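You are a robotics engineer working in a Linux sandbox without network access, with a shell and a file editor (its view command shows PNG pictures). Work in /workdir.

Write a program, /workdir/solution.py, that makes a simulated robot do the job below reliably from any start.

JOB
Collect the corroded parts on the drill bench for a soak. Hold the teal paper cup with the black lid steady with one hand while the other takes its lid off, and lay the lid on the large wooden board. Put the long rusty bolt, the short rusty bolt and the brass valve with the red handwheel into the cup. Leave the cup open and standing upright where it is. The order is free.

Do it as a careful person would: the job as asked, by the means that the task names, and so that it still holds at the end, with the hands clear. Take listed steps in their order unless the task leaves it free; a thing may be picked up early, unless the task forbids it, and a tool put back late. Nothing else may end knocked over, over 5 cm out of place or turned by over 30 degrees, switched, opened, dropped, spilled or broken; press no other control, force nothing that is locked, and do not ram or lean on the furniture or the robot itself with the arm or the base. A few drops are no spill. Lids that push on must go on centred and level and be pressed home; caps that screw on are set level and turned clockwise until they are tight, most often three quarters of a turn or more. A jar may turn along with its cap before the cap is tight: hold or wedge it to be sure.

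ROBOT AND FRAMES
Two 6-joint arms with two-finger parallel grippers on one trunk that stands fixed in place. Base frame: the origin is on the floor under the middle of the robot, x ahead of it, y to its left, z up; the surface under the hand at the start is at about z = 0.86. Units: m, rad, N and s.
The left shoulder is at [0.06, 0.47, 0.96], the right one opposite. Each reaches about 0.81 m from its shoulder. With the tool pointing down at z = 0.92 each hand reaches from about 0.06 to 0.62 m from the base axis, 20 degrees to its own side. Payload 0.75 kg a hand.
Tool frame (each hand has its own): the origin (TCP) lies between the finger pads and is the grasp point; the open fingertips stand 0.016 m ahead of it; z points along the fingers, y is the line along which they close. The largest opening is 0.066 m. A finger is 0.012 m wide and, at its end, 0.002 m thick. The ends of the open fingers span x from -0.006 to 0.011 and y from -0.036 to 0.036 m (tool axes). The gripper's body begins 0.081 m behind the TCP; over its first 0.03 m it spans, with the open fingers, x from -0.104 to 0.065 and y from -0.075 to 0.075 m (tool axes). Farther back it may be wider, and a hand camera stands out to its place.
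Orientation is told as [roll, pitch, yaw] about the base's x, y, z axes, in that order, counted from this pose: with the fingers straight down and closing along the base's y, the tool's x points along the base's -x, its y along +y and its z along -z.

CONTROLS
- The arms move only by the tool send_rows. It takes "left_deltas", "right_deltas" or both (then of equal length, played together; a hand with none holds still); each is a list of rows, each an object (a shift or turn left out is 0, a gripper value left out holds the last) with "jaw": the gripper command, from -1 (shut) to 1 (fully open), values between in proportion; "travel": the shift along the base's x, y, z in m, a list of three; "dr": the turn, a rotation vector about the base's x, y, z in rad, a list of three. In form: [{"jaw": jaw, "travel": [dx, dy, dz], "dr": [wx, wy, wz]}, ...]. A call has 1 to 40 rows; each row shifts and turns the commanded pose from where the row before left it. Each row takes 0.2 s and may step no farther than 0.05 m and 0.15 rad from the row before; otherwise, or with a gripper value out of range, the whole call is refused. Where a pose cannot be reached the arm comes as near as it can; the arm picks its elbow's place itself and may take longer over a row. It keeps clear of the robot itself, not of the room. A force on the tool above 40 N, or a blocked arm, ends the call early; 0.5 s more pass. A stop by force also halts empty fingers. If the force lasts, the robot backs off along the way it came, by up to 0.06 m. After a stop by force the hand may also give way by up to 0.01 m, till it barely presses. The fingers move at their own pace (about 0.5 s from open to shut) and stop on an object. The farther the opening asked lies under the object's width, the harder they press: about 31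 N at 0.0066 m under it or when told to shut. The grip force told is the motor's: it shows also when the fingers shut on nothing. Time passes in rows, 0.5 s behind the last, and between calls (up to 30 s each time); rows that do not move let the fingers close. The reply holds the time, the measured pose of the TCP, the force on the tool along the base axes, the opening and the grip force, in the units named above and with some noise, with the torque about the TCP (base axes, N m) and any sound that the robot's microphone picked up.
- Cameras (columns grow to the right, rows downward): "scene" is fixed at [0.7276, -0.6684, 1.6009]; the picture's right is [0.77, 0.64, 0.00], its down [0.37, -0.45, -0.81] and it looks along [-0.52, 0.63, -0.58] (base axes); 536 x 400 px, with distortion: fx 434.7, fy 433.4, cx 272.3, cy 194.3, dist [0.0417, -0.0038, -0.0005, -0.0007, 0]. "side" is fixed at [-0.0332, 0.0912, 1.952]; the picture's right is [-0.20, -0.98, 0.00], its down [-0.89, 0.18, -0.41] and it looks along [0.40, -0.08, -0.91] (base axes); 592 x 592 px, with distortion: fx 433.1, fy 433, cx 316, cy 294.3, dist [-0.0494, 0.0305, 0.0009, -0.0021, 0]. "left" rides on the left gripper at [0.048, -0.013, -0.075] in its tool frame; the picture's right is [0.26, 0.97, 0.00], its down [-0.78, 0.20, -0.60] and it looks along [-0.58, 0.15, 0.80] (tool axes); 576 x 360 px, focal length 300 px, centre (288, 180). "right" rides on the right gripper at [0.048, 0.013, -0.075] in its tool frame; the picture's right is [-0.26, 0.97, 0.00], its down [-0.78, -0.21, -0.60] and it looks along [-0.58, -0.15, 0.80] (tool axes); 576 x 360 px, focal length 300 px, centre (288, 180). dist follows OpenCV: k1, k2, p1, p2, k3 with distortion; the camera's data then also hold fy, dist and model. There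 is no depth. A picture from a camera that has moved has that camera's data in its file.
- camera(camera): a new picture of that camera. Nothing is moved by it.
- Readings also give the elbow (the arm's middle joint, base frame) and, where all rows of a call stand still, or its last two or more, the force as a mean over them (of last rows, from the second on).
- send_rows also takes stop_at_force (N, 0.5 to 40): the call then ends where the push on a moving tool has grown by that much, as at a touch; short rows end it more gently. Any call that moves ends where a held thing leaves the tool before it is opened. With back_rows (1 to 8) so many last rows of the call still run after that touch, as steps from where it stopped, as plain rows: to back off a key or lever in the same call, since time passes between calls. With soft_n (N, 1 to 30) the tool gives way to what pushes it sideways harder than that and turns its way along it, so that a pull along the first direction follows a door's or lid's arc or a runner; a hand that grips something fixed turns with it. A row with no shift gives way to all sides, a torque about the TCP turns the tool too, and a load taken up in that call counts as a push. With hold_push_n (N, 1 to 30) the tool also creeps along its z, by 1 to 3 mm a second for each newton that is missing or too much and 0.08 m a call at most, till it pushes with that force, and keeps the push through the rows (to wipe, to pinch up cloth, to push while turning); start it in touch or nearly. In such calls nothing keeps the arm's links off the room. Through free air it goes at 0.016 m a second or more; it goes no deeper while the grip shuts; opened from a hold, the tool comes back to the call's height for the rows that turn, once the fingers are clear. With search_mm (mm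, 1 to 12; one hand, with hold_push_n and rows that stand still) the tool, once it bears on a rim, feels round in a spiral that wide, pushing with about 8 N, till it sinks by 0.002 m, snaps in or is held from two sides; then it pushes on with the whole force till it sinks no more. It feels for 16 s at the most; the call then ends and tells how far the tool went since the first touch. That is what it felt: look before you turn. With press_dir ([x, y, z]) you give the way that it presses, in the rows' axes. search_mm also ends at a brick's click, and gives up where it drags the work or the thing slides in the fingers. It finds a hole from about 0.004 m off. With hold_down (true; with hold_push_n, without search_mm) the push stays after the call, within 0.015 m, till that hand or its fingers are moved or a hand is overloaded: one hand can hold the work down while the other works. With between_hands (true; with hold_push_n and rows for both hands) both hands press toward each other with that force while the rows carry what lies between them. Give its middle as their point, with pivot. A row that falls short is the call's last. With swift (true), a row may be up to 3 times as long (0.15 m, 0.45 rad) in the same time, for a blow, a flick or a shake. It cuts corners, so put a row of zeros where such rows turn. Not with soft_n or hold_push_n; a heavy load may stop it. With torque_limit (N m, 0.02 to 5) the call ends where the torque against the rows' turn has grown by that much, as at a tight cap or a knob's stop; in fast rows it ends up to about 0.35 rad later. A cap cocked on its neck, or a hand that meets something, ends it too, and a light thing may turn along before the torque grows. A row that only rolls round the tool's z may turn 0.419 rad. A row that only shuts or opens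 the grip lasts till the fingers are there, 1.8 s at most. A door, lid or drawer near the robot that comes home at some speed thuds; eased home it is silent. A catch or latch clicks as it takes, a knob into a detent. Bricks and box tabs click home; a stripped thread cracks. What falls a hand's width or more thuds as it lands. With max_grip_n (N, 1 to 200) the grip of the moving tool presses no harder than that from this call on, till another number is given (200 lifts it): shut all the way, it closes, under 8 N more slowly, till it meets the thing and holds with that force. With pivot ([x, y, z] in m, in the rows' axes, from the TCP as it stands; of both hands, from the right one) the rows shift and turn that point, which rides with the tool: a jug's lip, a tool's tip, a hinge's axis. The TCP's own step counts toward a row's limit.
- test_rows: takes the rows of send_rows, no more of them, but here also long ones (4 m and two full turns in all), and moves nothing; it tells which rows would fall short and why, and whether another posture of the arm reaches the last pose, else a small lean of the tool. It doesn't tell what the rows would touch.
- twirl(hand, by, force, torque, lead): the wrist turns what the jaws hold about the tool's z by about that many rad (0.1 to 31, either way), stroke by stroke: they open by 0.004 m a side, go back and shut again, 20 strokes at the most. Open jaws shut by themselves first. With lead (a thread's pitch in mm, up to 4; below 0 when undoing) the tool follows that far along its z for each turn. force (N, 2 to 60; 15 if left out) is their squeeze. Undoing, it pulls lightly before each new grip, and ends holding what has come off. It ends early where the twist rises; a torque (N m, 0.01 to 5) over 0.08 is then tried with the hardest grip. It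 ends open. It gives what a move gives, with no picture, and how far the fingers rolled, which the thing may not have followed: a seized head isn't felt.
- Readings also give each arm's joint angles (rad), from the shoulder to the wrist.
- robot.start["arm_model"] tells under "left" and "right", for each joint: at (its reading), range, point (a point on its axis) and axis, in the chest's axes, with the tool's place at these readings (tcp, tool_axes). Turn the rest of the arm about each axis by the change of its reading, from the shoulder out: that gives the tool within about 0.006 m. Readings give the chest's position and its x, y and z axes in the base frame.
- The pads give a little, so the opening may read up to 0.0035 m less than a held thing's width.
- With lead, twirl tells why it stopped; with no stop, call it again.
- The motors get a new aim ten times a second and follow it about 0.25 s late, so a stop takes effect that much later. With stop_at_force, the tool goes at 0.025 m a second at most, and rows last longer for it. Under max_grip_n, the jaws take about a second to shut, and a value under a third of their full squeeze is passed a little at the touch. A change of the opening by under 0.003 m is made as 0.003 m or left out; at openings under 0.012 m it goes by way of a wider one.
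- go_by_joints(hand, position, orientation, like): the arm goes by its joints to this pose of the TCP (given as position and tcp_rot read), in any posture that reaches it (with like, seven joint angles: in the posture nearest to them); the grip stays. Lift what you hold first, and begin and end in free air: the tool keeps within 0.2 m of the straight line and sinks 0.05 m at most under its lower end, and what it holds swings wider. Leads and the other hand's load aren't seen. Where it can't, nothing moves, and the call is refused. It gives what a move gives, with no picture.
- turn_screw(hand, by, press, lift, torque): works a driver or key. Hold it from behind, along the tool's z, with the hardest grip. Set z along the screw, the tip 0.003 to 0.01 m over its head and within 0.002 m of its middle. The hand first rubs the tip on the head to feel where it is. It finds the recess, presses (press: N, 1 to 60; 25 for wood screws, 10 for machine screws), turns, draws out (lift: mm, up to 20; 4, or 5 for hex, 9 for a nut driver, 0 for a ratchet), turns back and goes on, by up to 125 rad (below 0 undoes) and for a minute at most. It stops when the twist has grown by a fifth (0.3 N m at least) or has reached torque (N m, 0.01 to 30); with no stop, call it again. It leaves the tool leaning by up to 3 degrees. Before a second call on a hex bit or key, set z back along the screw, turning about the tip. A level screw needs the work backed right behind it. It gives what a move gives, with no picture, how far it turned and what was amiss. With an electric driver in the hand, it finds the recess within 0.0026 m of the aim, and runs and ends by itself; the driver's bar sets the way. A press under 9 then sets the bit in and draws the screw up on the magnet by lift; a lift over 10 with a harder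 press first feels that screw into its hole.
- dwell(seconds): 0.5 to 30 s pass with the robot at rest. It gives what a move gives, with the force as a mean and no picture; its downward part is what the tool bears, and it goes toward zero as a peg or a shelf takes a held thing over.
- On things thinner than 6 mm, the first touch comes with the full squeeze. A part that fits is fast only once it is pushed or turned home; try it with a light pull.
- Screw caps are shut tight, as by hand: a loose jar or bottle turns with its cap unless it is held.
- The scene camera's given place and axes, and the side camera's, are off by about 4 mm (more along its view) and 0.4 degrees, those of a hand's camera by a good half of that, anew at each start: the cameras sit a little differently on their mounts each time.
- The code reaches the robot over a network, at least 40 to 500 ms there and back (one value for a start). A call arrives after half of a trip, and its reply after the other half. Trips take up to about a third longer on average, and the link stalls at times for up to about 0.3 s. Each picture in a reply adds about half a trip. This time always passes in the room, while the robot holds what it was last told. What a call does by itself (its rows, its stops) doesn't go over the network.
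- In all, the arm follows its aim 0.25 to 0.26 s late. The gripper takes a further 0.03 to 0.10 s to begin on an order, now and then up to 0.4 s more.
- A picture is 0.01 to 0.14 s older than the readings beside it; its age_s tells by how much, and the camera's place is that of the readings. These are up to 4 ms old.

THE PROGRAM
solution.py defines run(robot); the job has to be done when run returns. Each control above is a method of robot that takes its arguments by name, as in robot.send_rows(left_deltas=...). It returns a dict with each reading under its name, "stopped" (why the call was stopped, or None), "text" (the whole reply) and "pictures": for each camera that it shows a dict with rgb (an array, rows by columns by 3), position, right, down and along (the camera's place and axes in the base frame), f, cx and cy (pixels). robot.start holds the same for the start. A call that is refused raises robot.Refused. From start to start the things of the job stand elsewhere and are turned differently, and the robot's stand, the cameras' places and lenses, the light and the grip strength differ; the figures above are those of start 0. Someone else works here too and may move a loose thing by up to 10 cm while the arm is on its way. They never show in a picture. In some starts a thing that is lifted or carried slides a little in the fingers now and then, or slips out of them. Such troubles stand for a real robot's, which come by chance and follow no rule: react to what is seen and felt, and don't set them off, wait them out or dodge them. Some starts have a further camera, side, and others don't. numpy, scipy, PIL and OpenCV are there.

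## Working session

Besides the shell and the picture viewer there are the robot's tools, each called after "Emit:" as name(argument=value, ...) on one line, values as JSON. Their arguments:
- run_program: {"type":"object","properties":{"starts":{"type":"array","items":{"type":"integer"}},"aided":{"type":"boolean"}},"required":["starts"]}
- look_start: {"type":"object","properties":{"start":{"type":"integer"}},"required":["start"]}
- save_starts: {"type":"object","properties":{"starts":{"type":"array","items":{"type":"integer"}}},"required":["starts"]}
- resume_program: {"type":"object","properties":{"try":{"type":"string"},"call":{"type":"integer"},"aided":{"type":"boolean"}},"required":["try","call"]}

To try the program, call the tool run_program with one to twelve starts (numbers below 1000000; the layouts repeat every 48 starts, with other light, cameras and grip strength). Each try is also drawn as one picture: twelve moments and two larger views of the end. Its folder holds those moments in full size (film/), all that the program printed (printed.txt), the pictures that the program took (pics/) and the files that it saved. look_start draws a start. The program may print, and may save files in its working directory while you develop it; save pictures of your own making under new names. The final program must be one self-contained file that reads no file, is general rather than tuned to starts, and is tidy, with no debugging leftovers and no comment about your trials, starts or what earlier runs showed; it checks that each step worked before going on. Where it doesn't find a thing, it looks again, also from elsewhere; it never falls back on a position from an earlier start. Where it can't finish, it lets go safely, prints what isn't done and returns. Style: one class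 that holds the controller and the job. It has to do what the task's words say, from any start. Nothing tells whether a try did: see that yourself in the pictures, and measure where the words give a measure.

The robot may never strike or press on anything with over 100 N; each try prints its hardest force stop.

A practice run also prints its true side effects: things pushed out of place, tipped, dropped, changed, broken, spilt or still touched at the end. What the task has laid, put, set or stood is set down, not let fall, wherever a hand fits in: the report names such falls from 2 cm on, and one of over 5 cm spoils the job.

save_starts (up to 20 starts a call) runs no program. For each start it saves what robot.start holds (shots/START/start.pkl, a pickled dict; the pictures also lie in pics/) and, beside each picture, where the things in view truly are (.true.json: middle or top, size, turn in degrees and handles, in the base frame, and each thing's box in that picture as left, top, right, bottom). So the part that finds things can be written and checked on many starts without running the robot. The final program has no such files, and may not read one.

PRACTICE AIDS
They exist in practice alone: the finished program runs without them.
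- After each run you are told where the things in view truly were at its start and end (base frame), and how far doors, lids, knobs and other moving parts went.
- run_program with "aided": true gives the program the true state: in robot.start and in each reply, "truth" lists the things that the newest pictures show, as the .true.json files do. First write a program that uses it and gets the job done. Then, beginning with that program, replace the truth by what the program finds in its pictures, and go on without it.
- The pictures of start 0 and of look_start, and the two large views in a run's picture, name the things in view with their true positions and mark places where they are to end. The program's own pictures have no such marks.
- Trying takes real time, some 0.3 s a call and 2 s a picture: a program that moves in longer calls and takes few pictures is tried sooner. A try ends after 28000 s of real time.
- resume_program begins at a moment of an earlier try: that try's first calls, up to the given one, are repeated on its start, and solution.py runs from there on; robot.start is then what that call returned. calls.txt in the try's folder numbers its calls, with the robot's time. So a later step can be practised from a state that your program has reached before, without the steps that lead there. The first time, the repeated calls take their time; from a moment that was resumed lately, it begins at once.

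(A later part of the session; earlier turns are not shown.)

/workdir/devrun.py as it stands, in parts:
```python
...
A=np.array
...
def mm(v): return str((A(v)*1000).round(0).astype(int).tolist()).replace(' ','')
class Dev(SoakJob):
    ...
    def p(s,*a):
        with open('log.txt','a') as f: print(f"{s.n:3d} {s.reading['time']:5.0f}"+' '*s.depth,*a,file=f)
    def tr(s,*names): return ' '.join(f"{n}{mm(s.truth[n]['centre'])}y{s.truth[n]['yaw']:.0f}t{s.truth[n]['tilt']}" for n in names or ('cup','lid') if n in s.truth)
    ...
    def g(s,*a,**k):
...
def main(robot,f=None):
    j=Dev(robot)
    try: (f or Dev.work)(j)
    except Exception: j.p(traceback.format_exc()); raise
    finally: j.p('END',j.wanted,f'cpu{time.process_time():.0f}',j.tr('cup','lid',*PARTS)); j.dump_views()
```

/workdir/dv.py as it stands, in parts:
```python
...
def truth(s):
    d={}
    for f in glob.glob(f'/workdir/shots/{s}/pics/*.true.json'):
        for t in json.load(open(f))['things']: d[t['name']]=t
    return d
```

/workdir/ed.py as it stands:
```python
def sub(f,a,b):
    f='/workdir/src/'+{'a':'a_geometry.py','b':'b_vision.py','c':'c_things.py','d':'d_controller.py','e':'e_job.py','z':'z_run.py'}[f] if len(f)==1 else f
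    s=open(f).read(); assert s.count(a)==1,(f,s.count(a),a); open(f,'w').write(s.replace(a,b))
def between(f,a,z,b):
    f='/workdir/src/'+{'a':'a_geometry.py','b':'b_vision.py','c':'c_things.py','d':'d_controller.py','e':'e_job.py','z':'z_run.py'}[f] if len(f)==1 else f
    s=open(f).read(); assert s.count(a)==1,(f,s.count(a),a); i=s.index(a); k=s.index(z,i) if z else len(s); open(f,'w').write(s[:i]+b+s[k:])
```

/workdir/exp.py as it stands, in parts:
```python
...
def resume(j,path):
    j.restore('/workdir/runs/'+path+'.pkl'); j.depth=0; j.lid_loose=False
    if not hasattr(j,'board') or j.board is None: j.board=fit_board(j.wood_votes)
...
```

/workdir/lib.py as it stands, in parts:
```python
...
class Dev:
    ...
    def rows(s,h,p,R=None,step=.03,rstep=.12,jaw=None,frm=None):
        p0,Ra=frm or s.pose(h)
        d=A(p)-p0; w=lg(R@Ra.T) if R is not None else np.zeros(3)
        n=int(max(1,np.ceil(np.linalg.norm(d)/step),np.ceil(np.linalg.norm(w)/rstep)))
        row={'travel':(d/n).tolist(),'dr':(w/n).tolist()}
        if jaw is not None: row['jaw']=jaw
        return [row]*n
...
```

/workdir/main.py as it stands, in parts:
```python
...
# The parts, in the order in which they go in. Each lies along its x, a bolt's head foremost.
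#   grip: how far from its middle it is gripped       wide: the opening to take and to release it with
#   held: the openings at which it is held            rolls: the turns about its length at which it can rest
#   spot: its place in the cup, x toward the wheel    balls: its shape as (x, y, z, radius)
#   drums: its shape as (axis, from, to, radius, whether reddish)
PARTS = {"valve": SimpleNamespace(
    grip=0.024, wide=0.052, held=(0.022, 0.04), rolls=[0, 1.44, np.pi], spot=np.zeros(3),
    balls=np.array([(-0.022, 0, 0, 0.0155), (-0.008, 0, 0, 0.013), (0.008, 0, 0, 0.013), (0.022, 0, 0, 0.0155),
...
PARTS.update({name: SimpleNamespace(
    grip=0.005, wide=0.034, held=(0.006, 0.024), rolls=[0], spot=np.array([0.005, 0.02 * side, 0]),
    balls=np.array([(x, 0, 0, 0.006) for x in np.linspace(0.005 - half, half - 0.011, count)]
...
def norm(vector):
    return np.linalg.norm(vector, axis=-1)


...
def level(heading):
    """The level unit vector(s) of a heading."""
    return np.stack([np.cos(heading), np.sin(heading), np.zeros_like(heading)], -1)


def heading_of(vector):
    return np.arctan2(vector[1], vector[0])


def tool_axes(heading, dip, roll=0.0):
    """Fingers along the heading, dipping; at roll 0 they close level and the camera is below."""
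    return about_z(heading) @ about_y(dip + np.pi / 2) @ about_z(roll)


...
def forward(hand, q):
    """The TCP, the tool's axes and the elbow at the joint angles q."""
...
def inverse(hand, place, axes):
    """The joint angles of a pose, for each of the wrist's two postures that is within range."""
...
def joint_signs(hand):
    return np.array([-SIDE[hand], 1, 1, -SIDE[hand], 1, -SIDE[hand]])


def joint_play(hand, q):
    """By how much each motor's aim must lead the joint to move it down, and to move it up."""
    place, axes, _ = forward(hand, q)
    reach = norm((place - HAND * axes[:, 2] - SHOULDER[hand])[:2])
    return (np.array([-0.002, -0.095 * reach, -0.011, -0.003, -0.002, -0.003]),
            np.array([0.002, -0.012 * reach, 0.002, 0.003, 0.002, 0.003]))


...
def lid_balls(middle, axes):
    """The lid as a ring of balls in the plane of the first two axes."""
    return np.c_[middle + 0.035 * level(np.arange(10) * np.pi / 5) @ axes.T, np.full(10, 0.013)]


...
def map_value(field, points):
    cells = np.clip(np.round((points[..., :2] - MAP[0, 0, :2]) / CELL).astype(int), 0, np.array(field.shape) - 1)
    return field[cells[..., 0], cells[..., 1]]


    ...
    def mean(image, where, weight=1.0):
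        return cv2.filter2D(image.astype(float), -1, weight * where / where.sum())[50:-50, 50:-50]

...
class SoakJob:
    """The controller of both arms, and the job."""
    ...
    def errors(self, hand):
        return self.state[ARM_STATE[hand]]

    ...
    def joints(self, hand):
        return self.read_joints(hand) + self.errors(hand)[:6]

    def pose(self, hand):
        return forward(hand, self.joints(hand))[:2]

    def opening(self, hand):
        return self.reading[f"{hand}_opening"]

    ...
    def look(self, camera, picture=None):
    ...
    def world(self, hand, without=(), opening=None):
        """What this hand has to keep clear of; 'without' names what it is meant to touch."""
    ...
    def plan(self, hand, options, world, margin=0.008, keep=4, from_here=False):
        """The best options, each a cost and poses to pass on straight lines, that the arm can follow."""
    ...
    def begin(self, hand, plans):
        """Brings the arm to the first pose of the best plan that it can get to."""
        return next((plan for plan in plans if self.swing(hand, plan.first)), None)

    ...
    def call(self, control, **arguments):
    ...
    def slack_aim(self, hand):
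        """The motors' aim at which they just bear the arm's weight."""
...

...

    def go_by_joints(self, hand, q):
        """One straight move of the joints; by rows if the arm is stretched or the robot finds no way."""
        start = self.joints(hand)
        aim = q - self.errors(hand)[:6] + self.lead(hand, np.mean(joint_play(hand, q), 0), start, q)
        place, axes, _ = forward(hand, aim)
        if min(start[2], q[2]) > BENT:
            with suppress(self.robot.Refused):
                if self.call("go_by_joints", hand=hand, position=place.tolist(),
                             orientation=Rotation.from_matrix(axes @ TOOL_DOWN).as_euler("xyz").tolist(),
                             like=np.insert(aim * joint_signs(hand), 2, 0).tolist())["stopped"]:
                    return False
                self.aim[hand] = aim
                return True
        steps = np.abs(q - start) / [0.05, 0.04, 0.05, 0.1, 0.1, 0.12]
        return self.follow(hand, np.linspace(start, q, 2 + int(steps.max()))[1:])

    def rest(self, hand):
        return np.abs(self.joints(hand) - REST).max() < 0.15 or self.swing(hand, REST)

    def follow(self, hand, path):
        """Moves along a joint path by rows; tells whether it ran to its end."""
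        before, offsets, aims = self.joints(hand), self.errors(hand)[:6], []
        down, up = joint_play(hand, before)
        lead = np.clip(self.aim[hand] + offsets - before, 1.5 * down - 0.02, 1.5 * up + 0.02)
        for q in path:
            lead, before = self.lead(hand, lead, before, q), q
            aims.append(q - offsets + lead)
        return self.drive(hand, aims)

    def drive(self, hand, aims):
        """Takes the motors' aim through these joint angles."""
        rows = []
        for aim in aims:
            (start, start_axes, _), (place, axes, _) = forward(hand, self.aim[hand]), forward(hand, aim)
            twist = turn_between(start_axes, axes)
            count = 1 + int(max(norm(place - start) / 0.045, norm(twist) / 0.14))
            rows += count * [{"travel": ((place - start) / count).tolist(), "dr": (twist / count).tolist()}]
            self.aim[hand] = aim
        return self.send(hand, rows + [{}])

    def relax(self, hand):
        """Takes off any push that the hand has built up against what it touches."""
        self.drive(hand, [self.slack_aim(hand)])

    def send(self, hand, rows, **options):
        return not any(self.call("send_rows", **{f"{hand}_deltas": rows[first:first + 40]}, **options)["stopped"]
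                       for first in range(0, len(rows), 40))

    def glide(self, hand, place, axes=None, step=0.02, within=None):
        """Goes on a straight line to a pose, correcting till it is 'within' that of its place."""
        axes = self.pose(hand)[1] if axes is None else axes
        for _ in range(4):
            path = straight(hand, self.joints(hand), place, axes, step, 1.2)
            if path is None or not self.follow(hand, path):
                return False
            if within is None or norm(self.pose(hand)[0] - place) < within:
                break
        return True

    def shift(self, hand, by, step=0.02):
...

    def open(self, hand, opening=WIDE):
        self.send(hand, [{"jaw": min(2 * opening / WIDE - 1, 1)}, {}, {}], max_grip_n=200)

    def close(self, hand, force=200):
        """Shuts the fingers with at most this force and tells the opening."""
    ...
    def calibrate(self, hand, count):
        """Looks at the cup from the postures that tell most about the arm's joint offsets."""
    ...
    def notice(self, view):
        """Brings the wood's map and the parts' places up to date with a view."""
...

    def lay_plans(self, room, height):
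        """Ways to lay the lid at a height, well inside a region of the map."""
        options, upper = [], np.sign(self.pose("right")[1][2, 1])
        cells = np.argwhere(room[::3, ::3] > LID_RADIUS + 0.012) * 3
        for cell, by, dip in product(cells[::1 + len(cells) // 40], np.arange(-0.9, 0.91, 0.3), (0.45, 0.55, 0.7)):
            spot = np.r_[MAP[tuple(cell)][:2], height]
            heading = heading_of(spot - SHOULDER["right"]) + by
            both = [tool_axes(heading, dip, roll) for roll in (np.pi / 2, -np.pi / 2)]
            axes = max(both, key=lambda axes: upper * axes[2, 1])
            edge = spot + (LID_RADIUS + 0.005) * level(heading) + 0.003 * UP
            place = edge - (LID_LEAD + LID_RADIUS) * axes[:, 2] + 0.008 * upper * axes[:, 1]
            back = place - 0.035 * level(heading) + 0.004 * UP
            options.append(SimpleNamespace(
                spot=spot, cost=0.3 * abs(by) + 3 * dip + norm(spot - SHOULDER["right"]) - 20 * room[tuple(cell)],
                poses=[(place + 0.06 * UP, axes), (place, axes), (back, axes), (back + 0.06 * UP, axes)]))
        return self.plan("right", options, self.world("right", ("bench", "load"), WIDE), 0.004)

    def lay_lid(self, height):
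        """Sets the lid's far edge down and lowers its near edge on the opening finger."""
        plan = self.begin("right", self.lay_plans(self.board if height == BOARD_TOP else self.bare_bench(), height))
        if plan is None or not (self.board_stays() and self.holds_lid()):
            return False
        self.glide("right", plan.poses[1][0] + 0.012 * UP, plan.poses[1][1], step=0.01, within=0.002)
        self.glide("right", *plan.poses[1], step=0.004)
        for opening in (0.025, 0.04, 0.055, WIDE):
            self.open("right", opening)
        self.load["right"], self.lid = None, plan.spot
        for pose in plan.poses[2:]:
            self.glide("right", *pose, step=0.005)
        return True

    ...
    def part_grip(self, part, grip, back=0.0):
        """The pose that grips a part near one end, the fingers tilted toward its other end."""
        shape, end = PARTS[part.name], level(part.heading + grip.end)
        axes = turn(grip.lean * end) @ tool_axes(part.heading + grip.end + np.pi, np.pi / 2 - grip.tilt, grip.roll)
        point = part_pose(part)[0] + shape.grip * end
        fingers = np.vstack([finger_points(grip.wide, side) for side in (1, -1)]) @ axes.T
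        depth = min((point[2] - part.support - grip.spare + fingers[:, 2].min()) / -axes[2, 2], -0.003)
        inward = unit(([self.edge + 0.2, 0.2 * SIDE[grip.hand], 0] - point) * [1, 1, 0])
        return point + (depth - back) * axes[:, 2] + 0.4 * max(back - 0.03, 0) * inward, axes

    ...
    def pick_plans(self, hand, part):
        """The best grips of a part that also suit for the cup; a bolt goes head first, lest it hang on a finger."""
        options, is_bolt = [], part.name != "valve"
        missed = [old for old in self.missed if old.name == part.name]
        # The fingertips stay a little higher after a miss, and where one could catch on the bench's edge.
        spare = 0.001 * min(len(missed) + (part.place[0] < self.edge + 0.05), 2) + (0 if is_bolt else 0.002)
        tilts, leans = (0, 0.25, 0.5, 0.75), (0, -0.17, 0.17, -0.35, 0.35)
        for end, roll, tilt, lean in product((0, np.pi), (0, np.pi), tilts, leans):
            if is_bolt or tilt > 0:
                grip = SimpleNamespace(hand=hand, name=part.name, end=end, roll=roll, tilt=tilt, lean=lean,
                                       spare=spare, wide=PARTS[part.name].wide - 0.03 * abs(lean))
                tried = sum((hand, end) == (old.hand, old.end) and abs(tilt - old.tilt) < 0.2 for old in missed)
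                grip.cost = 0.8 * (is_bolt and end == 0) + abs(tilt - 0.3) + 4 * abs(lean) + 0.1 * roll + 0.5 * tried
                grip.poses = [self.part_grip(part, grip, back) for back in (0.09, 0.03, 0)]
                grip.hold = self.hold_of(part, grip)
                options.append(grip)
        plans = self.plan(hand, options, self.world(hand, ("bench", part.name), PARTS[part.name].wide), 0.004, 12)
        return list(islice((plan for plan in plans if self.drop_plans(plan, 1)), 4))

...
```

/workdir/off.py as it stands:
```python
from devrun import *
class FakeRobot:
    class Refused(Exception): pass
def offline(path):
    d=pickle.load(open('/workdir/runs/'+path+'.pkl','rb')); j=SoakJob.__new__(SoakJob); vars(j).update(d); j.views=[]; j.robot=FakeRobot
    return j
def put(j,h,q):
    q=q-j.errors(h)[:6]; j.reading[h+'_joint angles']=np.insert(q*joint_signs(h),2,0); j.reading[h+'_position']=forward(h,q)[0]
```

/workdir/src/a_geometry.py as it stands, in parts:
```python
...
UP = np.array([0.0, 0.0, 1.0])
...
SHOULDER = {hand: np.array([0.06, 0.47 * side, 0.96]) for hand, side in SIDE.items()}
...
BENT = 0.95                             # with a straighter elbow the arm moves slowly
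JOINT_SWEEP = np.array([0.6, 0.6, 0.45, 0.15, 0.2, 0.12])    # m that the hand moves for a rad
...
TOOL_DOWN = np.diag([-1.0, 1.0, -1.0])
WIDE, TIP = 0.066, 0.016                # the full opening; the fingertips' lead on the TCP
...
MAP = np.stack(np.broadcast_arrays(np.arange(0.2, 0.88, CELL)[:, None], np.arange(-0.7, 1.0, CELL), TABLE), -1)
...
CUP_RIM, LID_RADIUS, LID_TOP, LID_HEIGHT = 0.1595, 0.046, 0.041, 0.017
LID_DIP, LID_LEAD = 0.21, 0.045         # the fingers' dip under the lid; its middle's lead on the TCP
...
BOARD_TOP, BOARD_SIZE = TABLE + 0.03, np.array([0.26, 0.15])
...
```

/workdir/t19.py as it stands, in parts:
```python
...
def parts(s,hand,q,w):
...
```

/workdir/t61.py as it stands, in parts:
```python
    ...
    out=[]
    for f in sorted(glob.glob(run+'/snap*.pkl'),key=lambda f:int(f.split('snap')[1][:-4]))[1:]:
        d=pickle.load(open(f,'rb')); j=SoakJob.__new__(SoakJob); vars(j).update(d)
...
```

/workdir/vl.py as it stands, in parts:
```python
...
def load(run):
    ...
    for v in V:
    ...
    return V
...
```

```bash
cd /workdir && python - <<'E'
from ed import *
between('d','    def go_by_joints(self, hand, q):','    def rest(self, hand):','''    def go_by_joints(self, hand, q):
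        """One straight move of the joints; by rows if the arm is stretched or the robot finds no way."""
        start = self.joints(hand)
        if min(start[2], q[2]) > BENT:
            with suppress(self.robot.Refused):
                lead = self.lead(hand, np.mean(joint_play(hand, q), 0), start, q)
                return self.set_aim(hand, q - self.errors(hand)[:6] + lead)
        steps = np.abs(q - start) / [0.05, 0.04, 0.05, 0.1, 0.1, 0.12]
        return self.follow(hand, np.linspace(start, q, 2 + int(steps.max()))[1:])

    def set_aim(self, hand, aim):
        """Lets the robot bring the motors' aim to these joint angles; tells whether it did."""
        place, axes, _ = forward(hand, aim)
        if self.call("go_by_joints", hand=hand, position=place.tolist(),
                     orientation=Rotation.from_matrix(axes @ TOOL_DOWN).as_euler("xyz").tolist(),
                     like=np.insert(aim * joint_signs(hand), 2, 0).tolist())["stopped"]:
            return False
        self.aim[hand] = aim
        return True

''')
between('d','    def follow(self, hand, path):','    def drive(self, hand, aims):','''    def follow(self, hand, path):
        """Moves along a joint path by rows, going on where one falls short; tells whether it got to its end."""
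        for _ in range(3):
            before, offsets, aims = self.joints(hand), self.errors(hand)[:6], []
            down, up = joint_play(hand, before)
            lead = np.clip(self.aim[hand] + offsets - before, 1.5 * down - 0.02, 1.5 * up + 0.02)
            for q in path:
                lead, before = self.lead(hand, lead, before, q), q
                aims.append(q - offsets + lead)
            if self.drive(hand, aims):
                return True
            if self.reading["stopped"]:
                break
            path = path[min(np.argmin(norm((path - self.joints(hand)) * JOINT_SWEEP)) + 1, len(path) - 1):]
        return False

''')
between('d','    def send(self, hand, rows, **options):','    def glide(','''    def send(self, hand, rows, **options):
        """Sends rows to a hand; tells whether they all ran."""
        for first in range(0, len(rows), 40):
            reply = self.call("send_rows", **{f"{hand}_deltas": rows[first:first + 40]}, **options)
            if reply["stopped"]:
                return False
            if "out of reach" in reply["text"]:     # the robot has chosen an aim of its own
                self.aim[hand] = self.slack_aim(hand)
                with suppress(self.robot.Refused):
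                    self.set_aim(hand, self.aim[hand])
                return False
        return True

''')
sub('d','''        self.send(hand, [{"jaw": min(2 * opening / WIDE - 1, 1)}, {}, {}], max_grip_n=200)
''','''        any(self.send(hand, [{"jaw": min(2 * opening / WIDE - 1, 1)}, {}, {}], max_grip_n=200) for _ in range(2))
''')
between('e','    def lay_plans(self, room, height):','    def lay_lid(self, height):','''    def lay_plans(self, room, height):
        """Ways to lay the lid at a height, well inside a region of the map, and to draw the finger from under it."""
        options, upper = [], np.sign(self.pose("right")[1][2, 1])
        spots = sorted(MAP[::3, ::3][room[::3, ::3] > LID_RADIUS], key=lambda spot: norm(spot - SHOULDER["right"]))
        for spot, by, dip in product(spots[:12] + spots[12::1 + len(spots) // 40],
                                     (0, 0.17, -0.17, 0.35, -0.35, 0.6, -0.6, 0.9, -0.9), (0.45, 0.55, 0.7)):
            spot = np.r_[spot[:2], height]
            heading = heading_of(spot - SHOULDER["right"]) + by
            both = [tool_axes(heading, dip, roll) for roll in (np.pi / 2, -np.pi / 2)]
            axes = max(both, key=lambda axes: upper * axes[2, 1])
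            edge = spot + (LID_RADIUS + 0.005) * level(heading) + 0.003 * UP
            place = edge - (LID_LEAD + LID_RADIUS) * axes[:, 2] + 0.008 * upper * axes[:, 1]
            back = place - 0.07 * level(heading)
            options.append(SimpleNamespace(
                spot=spot, cost=0.3 * abs(by) + 3 * dip + norm(spot - SHOULDER["right"]) - 20 * map_value(room, spot),
                poses=[(place + 0.06 * UP, axes), (place, axes), (back, axes), (back + 0.06 * UP, axes)]))
        return self.plan("right", options, self.world("right", ("bench", "load"), WIDE), 0.004)

''')
E
cat > t72.py <<'E'
from off import *
import glob
seen=set()
for d in sorted(glob.glob('runs/0[56]*_start*'),reverse=True):
    n=int(d.split('start')[1])%48
    if n in seen: continue
    sn=sorted(glob.glob(d+'/snap*.pkl'),key=lambda p:int(p.split('snap')[1][:-4]))
    js=[offline(p[5:-4]) for p in sn]; js=[j for j in js if j.cup_held and j.cup_height>CUP_RIM and getattr(j,'board',None) is not None]
    if not js: continue
    seen.add(n); j=js[-1]
    j.load['right']=lid_balls(LID_LEAD * UP, np.eye(3)[:, [0, 2, 1]]); j.lid=None; j.cup_height=CUP_RIM
    out=[]
    for roll in (np.pi/2,-np.pi/2):
        q=inverse('right',A([.3,.1,1.09]),tool_axes(1.1,.21,roll))[0]; put(j,'right',q)
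        t=time.time(); P=j.lay_plans(j.board,BOARD_TOP); p=P[0] if P else None
        out.append(f'{len(P)} {time.time()-t:.1f}s '+(f'in{1000*map_value(j.board,p.spot):.0f} c{p.cost:.1f} dip{np.arcsin(-p.poses[0][1][2,2]):.2f} q{np.degrees(p.first[2:5]).round()}' if p else ''))
    print(n,*out)
E
python t72.py
```

```text
11 4 1.7s in51 c1.9 dip0.45 q[ 52. 128. -32.] 4 1.6s in51 c1.8 dip0.45 q[ 52. -52.  32.]
10 4 1.7s in50 c1.9 dip0.45 q[53. 52. 32.] 4 1.7s in50 c1.8 dip0.45 q[  53. -128.  -32.]
9 4 1.9s in71 c1.3 dip0.45 q[67. 62. 28.] 4 1.7s in71 c1.2 dip0.45 q[ 67. -62.  28.]
8 4 2.7s in71 c1.2 dip0.45 q[ 89. 100. -26.] 4 2.4s in71 c1.1 dip0.45 q[ 89. -80.  26.]
7 4 3.2s in71 c1.2 dip0.45 q[ 84. 105. -27.] 4 3.2s in71 c1.1 dip0.45 q[ 84. -75.  27.]
6 4 2.9s in71 c1.3 dip0.45 q[ 67. 118. -28.] 4 2.9s in71 c1.2 dip0.45 q[ 67. -62.  28.]
5 4 2.0s in71 c1.2 dip0.45 q[ 87. 102. -26.] 4 1.7s in71 c1.1 dip0.45 q[ 87. -78.  26.]
4 4 1.6s in71 c1.2 dip0.45 q[ 87. 102. -26.] 4 1.6s in71 c1.1 dip0.45 q[ 87. -78.  26.]
3 4 1.5s in75 c1.1 dip0.45 q[ 97.  94. -27.] 4 1.3s in75 c1.0 dip0.45 q[ 97. -86.  27.]
2 4 2.6s in71 c1.2 dip0.45 q[102. -91. -27.] 4 2.8s in71 c1.1 dip0.45 q[102. -91. -27.]
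1 4 0.4s in55 c2.6 dip0.45 q[48. 31. 24.] 4 0.3s in55 c2.6 dip0.45 q[  48. -149.  -24.]
0 4 1.9s in71 c1.2 dip0.45 q[ 87. 102. -26.] 4 1.6s in71 c1.1 dip0.45 q[ 87. -78.  26.]
45 4 1.2s in75 c1.1 dip0.45 q[ 89. 100. -26.] 4 1.6s in75 c1.0 dip0.45 q[  89. -100.  -26.]
42 4 1.9s in71 c1.2 dip0.45 q[ 89. 100. -26.] 4 1.9s in71 c1.1 dip0.45 q[ 89. -80.  26.]
40 4 1.5s in71 c1.2 dip0.45 q[78. 71. 27.] 4 1.9s in71 c1.2 dip0.45 q[  78. -109.  -27.]
30 4 3.5s in70 c1.0 dip0.45 q[100. -88.  27.] 4 3.6s in71 c1.0 dip0.45 q[ 97. -86.  27.]
43 4 2.1s in71 c1.3 dip0.45 q[75. 68. 27.] 4 2.0s in71 c1.1 dip0.45 q[ 75. -68.  27.]
41 4 3.9s in71 c1.0 dip0.45 q[116. -97.  29.] 4 4.4s in71 c1.0 dip0.45 q[116. -97.  29.]
38 4 2.4s in71 c1.2 dip0.45 q[ 89. 100. -26.] 4 2.6s in71 c1.1 dip0.45 q[ 89. -80.  26.]
34 4 2.6s in71 c1.2 dip0.45 q[ 87. 102. -26.] 4 2.8s in71 c1.1 dip0.45 q[ 87. -78.  26.]
33 4 3.8s in71 c1.1 dip0.45 q[102. -89.  27.] 4 3.2s in71 c1.0 dip0.45 q[102. -89.  27.]
31 4 3.3s in71 c1.2 dip0.45 q[ 84. 105. -27.] 4 2.9s in71 c1.1 dip0.45 q[ 84. -75.  27.]
29 4 2.1s in75 c1.1 dip0.45 q[ 89. 100. -26.] 4 2.1s in75 c1.0 dip0.45 q[ 89. -80.  26.]
25 4 3.3s in71 c1.0 dip0.45 q[115. -96.  28.] 4 2.7s in71 c1.0 dip0.45 q[115. -96.  28.]
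23 4 2.3s in71 c1.2 dip0.45 q[89. 79. 26.] 4 1.5s in71 c1.1 dip0.45 q[  89. -101.  -26.]
22 4 1.2s in74 c1.2 dip0.45 q[80. 73. 27.] 4 1.1s in75 c1.1 dip0.45 q[ 74. -67.  27.]
21 4 1.7s in71 c1.2 dip0.45 q[87. 78. 26.] 4 1.7s in71 c1.1 dip0.45 q[  87. -102.  -26.]
15 4 1.3s in75 c1.2 dip0.45 q[74. 67. 27.] 4 1.8s in75 c1.1 dip0.45 q[ 74. -67.  27.]
14 4 0.7s in54 c2.4 dip0.45 q[52. 34. 22.] 4 0.7s in54 c2.3 dip0.45 q[  52. -146.  -22.]
13 4 1.9s in75 c1.2 dip0.45 q[78. 71. 27.] 4 1.8s in75 c1.0 dip0.45 q[ 78. -71.  27.]
12 4 2.0s in74 c1.1 dip0.45 q[ 89. 100. -26.] 4 1.7s in74 c1.0 dip0.45 q[ 89. -80.  26.]
47 4 1.7s in74 c1.0 dip0.45 q[104. -90.  27.] 4 1.7s in74 c1.0 dip0.45 q[104. -90.  27.]
46 4 3.0s in71 c1.0 dip0.45 q[104. -90.  27.] 4 3.7s in71 c1.0 dip0.45 q[104. -90.  27.]
44 4 3.1s in71 c1.0 dip0.45 q[104. -90.  27.] 4 3.7s in70 c1.0 dip0.45 q[107. -92.  27.]
39 4 2.4s in71 c1.3 dip0.45 q[75. 69. 27.] 4 2.3s in71 c1.1 dip0.45 q[ 75. -69.  27.]
32 4 2.7s in71 c1.2 dip0.45 q[ 89. 100. -26.] 4 2.6s in71 c1.1 dip0.45 q[ 89. -80.  26.]
26 4 3.5s in70 c1.0 dip0.45 q[102. -89.  27.] 4 3.3s in71 c1.0 dip0.45 q[ 99. -87.  27.]
24 4 4.8s in71 c1.2 dip0.45 q[104. -90. -27.] 4 4.3s in71 c1.1 dip0.45 q[104. -90. -27.]
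37 4 2.8s in71 c1.2 dip0.45 q[80. 72. 27.] 4 2.6s in71 c1.1 dip0.45 q[ 80. -72.  27.]
35 4 4.1s in71 c1.2 dip0.45 q[100. -88.  27.] 4 3.4s in71 c1.1 dip0.45 q[ 92. -81.  26.]
28 4 2.1s in71 c1.2 dip0.45 q[78. 71. 27.] 4 2.4s in71 c1.1 dip0.45 q[ 78. -71.  27.]
27 4 2.1s in75 c1.1 dip0.45 q[ 89. 100. -26.] 4 2.1s in75 c1.0 dip0.45 q[ 89. -80.  26.]
20 4 2.1s in74 c1.1 dip0.45 q[ 89. 100. -26.] 4 2.1s in74 c1.0 dip0.45 q[ 89. -80.  26.]
36 4 1.9s in71 c1.3 dip0.45 q[60. 57. 30.] 4 1.7s in70 c1.2 dip0.45 q[ 64. -60.  29.]
17 4 2.4s in74 c1.1 dip0.45 q[89. 80. 26.] 4 2.2s in74 c1.0 dip0.45 q[  89. -100.  -26.]
```

```bash
cd /workdir && python - <<'E'
from ed import *
sub('e','- 20 * map_value(room, spot)','- 40 * map_value(room, spot)')
E
cat > solution.py <<'E'
import sys; sys.path.insert(0,'/workdir')
from exp import *
def f(j):
    resume(j,'066_start151/snap118'); j.lid_loose=True; j.watch=('valve',)
    h='right'; j.calibrate(h,1)
    part=j.parts['valve']; g=j.begin(h,j.pick_plans(h,part)); j.open(h,g.wide)
    j.p(vars(g).keys(),g.tilt,g.lean)
    for along in (0.024,0.020,0.028,0.032):
        for up in (-0.002,0,0.002,0.004,0.007):
            j.glide(h,*j.part_grip(j.parts['valve'],g,0.03),step=.01,within=.0015); j.notice(j.look(h)); part=j.parts['valve']
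            p,R=j.part_grip(part,g,0); p=p+(along-0.024)*level(part.heading+g.end)+up*UP
            j.glide(h,p,R,step=.004,within=.0012); F=j.reading[h+'_contact_force'][2]; j.relax(h)
            op=SoakJob.close(j,h); p1=j.pose(h)[0]; t0=j.truth['valve']['tilt']; gf=j.reading[h+'_grasp_force']
            j.shift(h,.03*UP,.008); j.call('dwell',seconds=1.0); t1=j.truth['valve']['tilt']; op1=j.opening(h); zc=j.truth['valve']['centre'][2]
            j.glide(h,p1+.001*UP,R,step=.004); j.open(h,g.wide)
            j.p('EXP along',along,'up',up,'got',mm((p1[:2]-part.place)@level(part.heading+g.end)[:2]),'z',round(1000*p1[2],1),'F',F,'op',op,gf,'tilt',t0,'lifted',t1,op1,zc,'after',j.tr('valve'))
def run(robot): main(robot,f)
E
```

```text
(no output)
```

Emit:
resume_program(try="066_start151", call=118, aided=true)

```text
start 151: the program ran to its end; ended at 580 s after 262 calls; force stops 0; side effects: coffee cup is still touched; picture: runs/069_start151/film.png
truly, at the start (base frame, m): paper coffee cup middle [0.453, 0.087, 0.941], turned -113.0 degrees; long rusty bolt middle [0.363, -0.188, 0.868], turned -47.0 degrees; short rusty bolt middle [0.439, -0.362, 0.868], turned 164.0 degrees; tarnished brass valve middle [0.324, -0.388, 0.888], turned 122.0 degrees; drill vise screw middle [0.453, 0.455, 1.07], turned to -0.0 degrees (shut 0.0, open 2520.0); drill vise jaw middle [0.53, 0.455, 1.069], slid to -0.0 (shut 0.0, open 0.028); drill press switch middle [0.52, 0.455, 1.331], turned to -0.0 degrees (shut 0.0, open 50.0); drill press chuck middle [0.585, 0.455, 1.212], turned to 0.0 degrees (shut 0.0, open 360.0); drill press table middle [0.59, 0.455, 1.041], slid to 0.06 (shut 0.0, open 0.08); drill press quill middle [0.585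, 0.455, 1.303], slid to -0.0 (shut 0.0, open 0.07); cup lid middle [0.453, 0.087, 1.032], turned -113.0 degrees; drill press feed lever middle [0.62, 0.369, 1.33], turned to -0.0 degrees (shut 0.0, open 160.0); table crank middle [0.72, 0.383, 1.068], turned to -0.0 degrees (shut -2160.0, open 720.0)
truly, at the end (base frame, m): paper coffee cup middle [0.453, 0.087, 0.941], turned -114.0 degrees; long rusty bolt middle [0.363, -0.188, 0.868], turned -47.0 degrees; short rusty bolt middle [0.439, -0.362, 0.868], turned 164.0 degrees; tarnished brass valve middle [0.286, -0.398, 0.867], turned 85.0 degrees; cup lid middle [0.613, -0.093, 0.898], turned -167.0 degrees; pine block middle [0.55, -0.525, 0.875], turned 0.0 degrees; oak board middle [0.65, -0.1, 0.875], turned 0.0 degrees; drill vise screw middle [0.453, 0.455, 1.07], turned to -0.0 degrees (shut 0.0, open 2520.0); drill vise jaw middle [0.53, 0.455, 1.069], slid to -0.0 (shut 0.0, open 0.028); drill press table middle [0.59, 0.455, 1.041], slid to 0.06 (shut 0.0, open 0.08); table crank middle [0.72, 0.383, 1.068], turned to -0.0 degrees (shut -2160.0, open 720.0)
truly, parts that move: drill vise screw turns from 0 (shut) to 2520 (open) degrees: -0 at the start, -0 to -0 on the way, -0 at the end; drill vise jaw slides from 0 (shut) to 28 (open) mm: -0 at the start, -0 to -0 on the way, -0 at the end; drill press switch turns from 0 (shut) to 50 (open) degrees: -0 at the start, -0 to -0 on the way, -0 at the end; drill press chuck turns from 0 (shut) to 360 (open) degrees: 0 at the start, 0 to 0 on the way, 0 at the end; drill press table slides from 0 (shut) to 80 (open) mm: 60 at the start, 60 to 60 on the way, 60 at the end; drill press quill slides from 0 (shut) to 70 (open) mm: -0 at the start,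 -0 to -0 on the way, -0 at the end; drill press feed lever turns from 0 (shut) to 160 (open) degrees: -0 at the start, -0 to -0 on the way, -0 at the end; table crank turns from -2160 (shut) to 720 (open) degrees: -0 at the start, -0 to -0 on the way, -0 at the end
```

```bash
cd /workdir && grep -E "EXP|Error|NOTE" $(ls -d runs/* | tail -1)/log.txt | cut -c1-200
```

```text
142   226 EXP along 0.024 up -0.002 got 25 z 879.0 F -0.9 op 0.0304 32.5 tilt 2 lifted 8 0.03 0.914 after valve[326,-386,888]y120t0
157   247 EXP along 0.024 up 0 got 26 z 880.4 F -10.7 op 0.0312 33.2 tilt 0 lifted 0 0.0312 0.917 after valve[326,-386,888]y119t0
168   264 EXP along 0.024 up 0.002 got 25 z 881.3 F -0.2 op 0.0312 33.6 tilt 0 lifted 1 0.0312 0.918 after valve[326,-388,888]y118t0
179   280 EXP along 0.024 up 0.004 got 26 z 883.2 F 5.8 op 0.0312 32.9 tilt 0 lifted 0 0.0312 0.917 after valve[324,-389,888]y118t0
194   301 EXP along 0.024 up 0.007 got 26 z 888.0 F -10.8 op 0.0312 32.8 tilt 0 lifted 0 0.0312 0.917 after valve[324,-387,888]y116t0
205   318 EXP along 0.02 up -0.002 got 21 z 877.6 F 3.8 op 0.03 33.2 tilt 0 lifted 1 0.03 0.916 after valve[324,-387,888]y117t0
216   335 EXP along 0.02 up 0 got 22 z 880.5 F 6.6 op 0.0312 33.0 tilt 1 lifted 1 0.0312 0.918 after valve[325,-387,888]y116t0
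229   354 EXP along 0.02 up 0.002 got 22 z 882.1 F 7.0 op 0.0312 32.8 tilt 0 lifted 0 0.0312 0.918 after valve[325,-387,888]y115t0
239   370 EXP along 0.02 up 0.004 got 22 z 884.4 F 7.1 op 0.0312 33.3 tilt 1 lifted 1 0.0312 0.917 after valve[326,-386,888]y114t0
251   387 EXP along 0.02 up 0.007 got 22 z 887.3 F 6.0 op 0.0312 32.8 tilt 0 lifted 0 0.0312 0.918 after valve[326,-386,888]y114t0
262   404 EXP along 0.028 up -0.002 got 30 z 877.9 F 7.1 op 0.03 33.4 tilt 0 lifted 1 0.03 0.919 after valve[328,-384,888]y114t0
275   423 EXP along 0.028 up 0 got 30 z 881.7 F -2.9 op 0.0315 33.1 tilt 0 lifted 9 0.0312 0.914 after valve[329,-384,888]y113t0
290   444 EXP along 0.028 up 0.002 got 29 z 883.8 F -3.9 op 0.0312 32.7 tilt 0 lifted 2 0.0312 0.918 after valve[329,-383,888]y113t0
305   465 EXP along 0.028 up 0.004 got 29 z 885.4 F 6.3 op 0.0312 33.8 tilt 0 lifted 0 0.0312 0.918 after valve[331,-382,888]y112t0
318   484 EXP along 0.028 up 0.007 got 30 z 886.4 F 6.3 op 0.0312 32.8 tilt 0 lifted 31 0.0312 0.902 after valve[304,-389,871]y94t108
330   502 EXP along 0.032 up -0.002 got 34 z 878.5 F 9.2 op 0.0 24.5 tilt 96 lifted 108 0.0 0.871 after valve[297,-399,871]y88t108
343   521 EXP along 0.032 up 0 got 33 z 879.9 F 5.5 op 0.0 22.7 tilt 109 lifted 109 0.0 0.87 after valve[295,-401,870]y86t109
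354   538 EXP along 0.032 up 0.002 got 33 z 882.4 F 6.5 op 0.0 26.4 tilt 109 lifted 109 0.0 0.87 after valve[295,-401,870]y85t109
365   555 EXP along 0.032 up 0.004 got 34 z 883.6 F 6.5 op 0.0 25.6 tilt 109 lifted 109 0.0 0.87 after valve[295,-401,870]y85t109
380   580 EXP along 0.032 up 0.007 got 33 z 893.8 F -2.4 op 0.0274 33.2 tilt 95 lifted 92 0.0274 0.89 after valve[286,-398,867]y85t120
```

```bash
cd /workdir && cat > solution.py <<'E'
import sys; sys.path.insert(0,'/workdir')
from exp import *
def f(j):
    resume(j,'066_start151/snap118'); j.lid_loose=True; j.watch=('valve',)
    h='right'; j.calibrate(h,1)
    part=j.parts['valve']; g=j.begin(h,j.pick_plans(h,part)); j.open(h,g.wide)
    for along in (0.024,0.020,0.017,0.027):
        for up in (-0.003,-0.0015,0,0.003,0.006):
            j.glide(h,*j.part_grip(j.parts['valve'],g,0.02),step=.01); j.notice(j.look(h)); part=j.parts['valve']
            p,R=j.part_grip(part,g,0); p=p+(along-0.024)*level(part.heading+g.end)+up*UP
            j.glide(h,p,R,step=.004,within=.0015); z0=j.pose(h)[0][2]; F=j.reading[h+'_contact_force'][2]; j.relax(h)
            op=SoakJob.close(j,h); p1=j.pose(h)[0]; t0=j.truth['valve']['tilt']; gf=j.reading[h+'_grasp_force']
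            j.shift(h,.012*UP,.006); out=[]
            for force in (200,22,16,12,9):
                j.send(h,[{'jaw':-1},{},{},{}],max_grip_n=force); out.append(f"{j.reading[h+'_grasp_force']:.0f}N:{j.truth['valve']['tilt']}")
                if j.truth['valve']['tilt']>5: break
            j.glide(h,p1+.001*UP,R,step=.004); j.open(h,g.wide)
            j.p('EXP along',along,'up',up,'got',mm((p1[:2]-part.place)@level(part.heading+g.end)[:2]),'z',round(1000*z0,1),round(1000*p1[2],1),'F',F,'op',op,gf,'tilt',t0,*out,'after',j.tr('valve'))
def run(robot): main(robot,f)
E
```

```text
(no output)
```

Emit:
resume_program(try="066_start151", call=118, aided=true)

```text
start 151: the program ran to its end; ended at 563 s after 268 calls; force stops 0; side effects: coffee cup is still touched; picture: runs/070_start151/film.png
truly, at the start (base frame, m): paper coffee cup middle [0.453, 0.087, 0.941], turned -113.0 degrees; long rusty bolt middle [0.363, -0.188, 0.868], turned -47.0 degrees; short rusty bolt middle [0.439, -0.362, 0.868], turned 164.0 degrees; tarnished brass valve middle [0.324, -0.388, 0.888], turned 122.0 degrees; drill vise screw middle [0.453, 0.455, 1.07], turned to -0.0 degrees (shut 0.0, open 2520.0); drill vise jaw middle [0.53, 0.455, 1.069], slid to -0.0 (shut 0.0, open 0.028); drill press switch middle [0.52, 0.455, 1.331], turned to -0.0 degrees (shut 0.0, open 50.0); drill press chuck middle [0.585, 0.455, 1.212], turned to 0.0 degrees (shut 0.0, open 360.0); drill press table middle [0.59, 0.455, 1.041], slid to 0.06 (shut 0.0, open 0.08); drill press quill middle [0.585, 0.455, 1.303], slid to -0.0 (shut 0.0, open 0.07); cup lid middle [0.453, 0.087, 1.032], turned -113.0 degrees; drill press feed lever middle [0.62, 0.369, 1.33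], turned to -0.0 degrees (shut 0.0, open 160.0); table crank middle [0.72, 0.383, 1.068], turned to -0.0 degrees (shut -2160.0, open 720.0)
truly, at the end (base frame, m): paper coffee cup middle [0.452, 0.088, 0.941], turned -114.0 degrees; long rusty bolt middle [0.363, -0.188, 0.868], turned -47.0 degrees; short rusty bolt middle [0.439, -0.362, 0.868], turned 164.0 degrees; tarnished brass valve middle [0.318, -0.413, 0.888], turned 112.0 degrees; cup lid middle [0.613, -0.093, 0.898], turned -167.0 degrees; pine block middle [0.55, -0.525, 0.875], turned 0.0 degrees; oak board middle [0.65, -0.1, 0.875], turned 0.0 degrees; drill vise screw middle [0.453, 0.455, 1.07], turned to -0.0 degrees (shut 0.0, open 2520.0); drill vise jaw middle [0.53, 0.455, 1.069], slid to -0.0 (shut 0.0, open 0.028); drill press table middle [0.59, 0.455, 1.041], slid to 0.06 (shut 0.0, open 0.08); table crank middle [0.72, 0.383, 1.068], turned to -0.0 degrees (shut -2160.0, open 720.0)
truly, parts that move: drill vise screw turns from 0 (shut) to 2520 (open) degrees: -0 at the start, -0 to -0 on the way, -0 at the end; drill vise jaw slides from 0 (shut) to 28 (open) mm: -0 at the start, -0 to -0 on the way, -0 at the end; drill press switch turns from 0 (shut) to 50 (open) degrees: -0 at the start, -0 to -0 on the way, -0 at the end; drill press chuck turns from 0 (shut) to 360 (open) degrees: 0 at the start, 0 to 0 on the way, 0 at the end; drill press table slides from 0 (shut) to 80 (open) mm: 60 at the start, 60 to 60 on the way, 60 at the end; drill press quill slides from 0 (shut) to 70 (open) mm: -0 at the start, -0 to -0 on the way, -0 at the end; drill press feed lever turns from 0 (shut) to 160 (open) degrees: -0 at the start, -0 to -0 on the way, -0 at the end; table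 crank turns from -2160 (shut) to 720 (open) degrees: -0 at the start, -0 to -0 on the way, -0 at the end
```

```bash
cd /workdir && grep -E "EXP|Error|NOTE" $(ls -d runs/* | tail -1)/log.txt | cut -c1-200
```

```text
140   223 EXP along 0.024 up -0.003 got 25 z 877.2 877.7 F 11.0 op 0.03 33.1 tilt 0 33N:0 19N:12 after valve[326,-388,888]y122t0
152   240 EXP along 0.024 up -0.0015 got 25 z 878.7 878.6 F 7.3 op 0.0296 32.8 tilt 2 32N:2 20N:14 after valve[327,-388,888]y121t0
164   257 EXP along 0.024 up 0 got 25 z 881.2 881.2 F 6.7 op 0.0312 32.9 tilt 0 33N:0 21N:3 16N:11 after valve[327,-387,888]y117t0
179   277 EXP along 0.024 up 0.003 got 24 z 882.3 882.4 F 0.5 op 0.0312 33.2 tilt 0 33N:0 20N:0 17N:1 13N:1 10N:12 after valve[327,-388,888]y117t0
192   295 EXP along 0.024 up 0.006 got 25 z 885.3 885.5 F 1.7 op 0.0312 32.9 tilt 0 33N:0 20N:1 17N:6 after valve[328,-390,888]y117t0
205   313 EXP along 0.02 up -0.003 got 21 z 877.7 877.8 F 13.7 op 0.03 32.7 tilt 0 33N:0 20N:0 16N:13 after valve[328,-391,888]y117t0
218   331 EXP along 0.02 up -0.0015 got 21 z 878.4 878.0 F 6.6 op 0.0296 32.5 tilt 1 33N:2 20N:2 16N:2 13N:16 after valve[328,-393,888]y117t0
231   350 EXP along 0.02 up 0 got 21 z 880.9 880.7 F 6.4 op 0.0312 32.6 tilt 0 33N:0 21N:1 17N:1 13N:13 after valve[328,-394,888]y117t0
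246   371 EXP along 0.02 up 0.003 got 21 z 883.4 883.5 F 2.2 op 0.0312 33.1 tilt 0 33N:0 20N:1 17N:1 14N:2 10N:13 after valve[329,-395,888]y117t0
260   390 EXP along 0.02 up 0.006 got 19 z 887.3 887.2 F 6.9 op 0.0312 32.6 tilt 0 33N:1 20N:0 17N:1 13N:1 10N:4 after valve[328,-396,888]y116t0
273   408 EXP along 0.017 up -0.003 got 18 z 877.5 877.5 F 7.5 op 0.0296 33.2 tilt 0 33N:0 20N:1 16N:14 after valve[327,-398,888]y116t0
284   424 EXP along 0.017 up -0.0015 got 18 z 879.1 878.7 F 5.8 op 0.0304 32.9 tilt 3 33N:3 20N:14 after valve[325,-400,888]y117t0
298   444 EXP along 0.017 up 0 got 17 z 880.4 880.5 F -11.0 op 0.0312 33.2 tilt 0 33N:0 21N:2 16N:11 after valve[326,-402,888]y117t0
313   464 EXP along 0.017 up 0.003 got 19 z 884.2 884.0 F 5.6 op 0.0315 32.8 tilt 0 33N:0 21N:4 17N:7 after valve[324,-404,888]y116t0
327   483 EXP along 0.017 up 0.006 got 18 z 885.9 884.3 F -8.4 op 0.0315 32.9 tilt 0 32N:1 20N:4 17N:8 after valve[324,-406,888]y115t0
338   498 EXP along 0.027 up -0.003 got 29 z 877.3 877.3 F 7.8 op 0.03 33.5 tilt 1 32N:1 20N:10 after valve[320,-409,888]y117t0
351   516 EXP along 0.027 up -0.0015 got 29 z 879.3 879.2 F -8.7 op 0.0312 32.9 tilt 0 33N:1 20N:10 after valve[320,-411,888]y115t0
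363   532 EXP along 0.027 up 0 got 29 z 879.8 879.6 F 3.9 op 0.0312 32.8 tilt 0 33N:1 20N:11 after valve[320,-412,888]y114t0
374   547 EXP along 0.027 up 0.003 got 29 z 883.8 883.4 F 4.6 op 0.0312 33.3 tilt 0 32N:2 21N:10 after valve[318,-412,888]y114t0
386   562 EXP along 0.027 up 0.006 got 30 z 886.4 886.5 F -9.0 op 0.0312 32.9 tilt 0 33N:9 after valve[318,-413,888]y112t0
```

```bash
cd /workdir && python - <<'E'
from ed import *
sub('a','''#   grip: how far from its middle it is gripped       wide: the opening to take and to release it with
#   held: the openings at which it is held            rolls: the turns about its length at which it can rest
#   spot: its place in the cup, x toward the wheel    balls: its shape as (x, y, z, radius)
#   drums: its shape as (axis, from, to, radius, whether reddish)
''','''#   grip: how far from its middle it is gripped       lead: how far ahead of the TCP, at least
#   held: the openings at which it is held            wide: the opening to take and to release it with
#   spot: its place in the cup, x toward the wheel    rolls: the turns about its length at which it can rest
#   balls: its shape as (x, y, z, radius)             drums: its shape as (axis, from, to, radius, whether reddish)
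''')
sub('a','grip=0.024, wide=0.052, held=(0.022, 0.04),','grip=0.0205, lead=0.0075, wide=0.052, held=(0.022, 0.04),')
sub('a','grip=0.005, wide=0.034, held=(0.006, 0.024),','grip=0.005, lead=0.003, wide=0.034, held=(0.006, 0.024),')
sub('e','/ -axes[2, 2], -0.003)','/ -axes[2, 2], -shape.lead)')
sub('e',' + (part.place[0] < self.edge + 0.05), 2) + (0 if is_bolt else 0.002)',' + (part.place[0] < self.edge + 0.05), 2)')
E
cp stub.py solution.py; python -c "import devrun"; awk 'length>120' main.py; cat stub.py
```

```text
import sys; sys.path.insert(0,'/workdir')
import devrun
def run(robot): devrun.main(robot)
```

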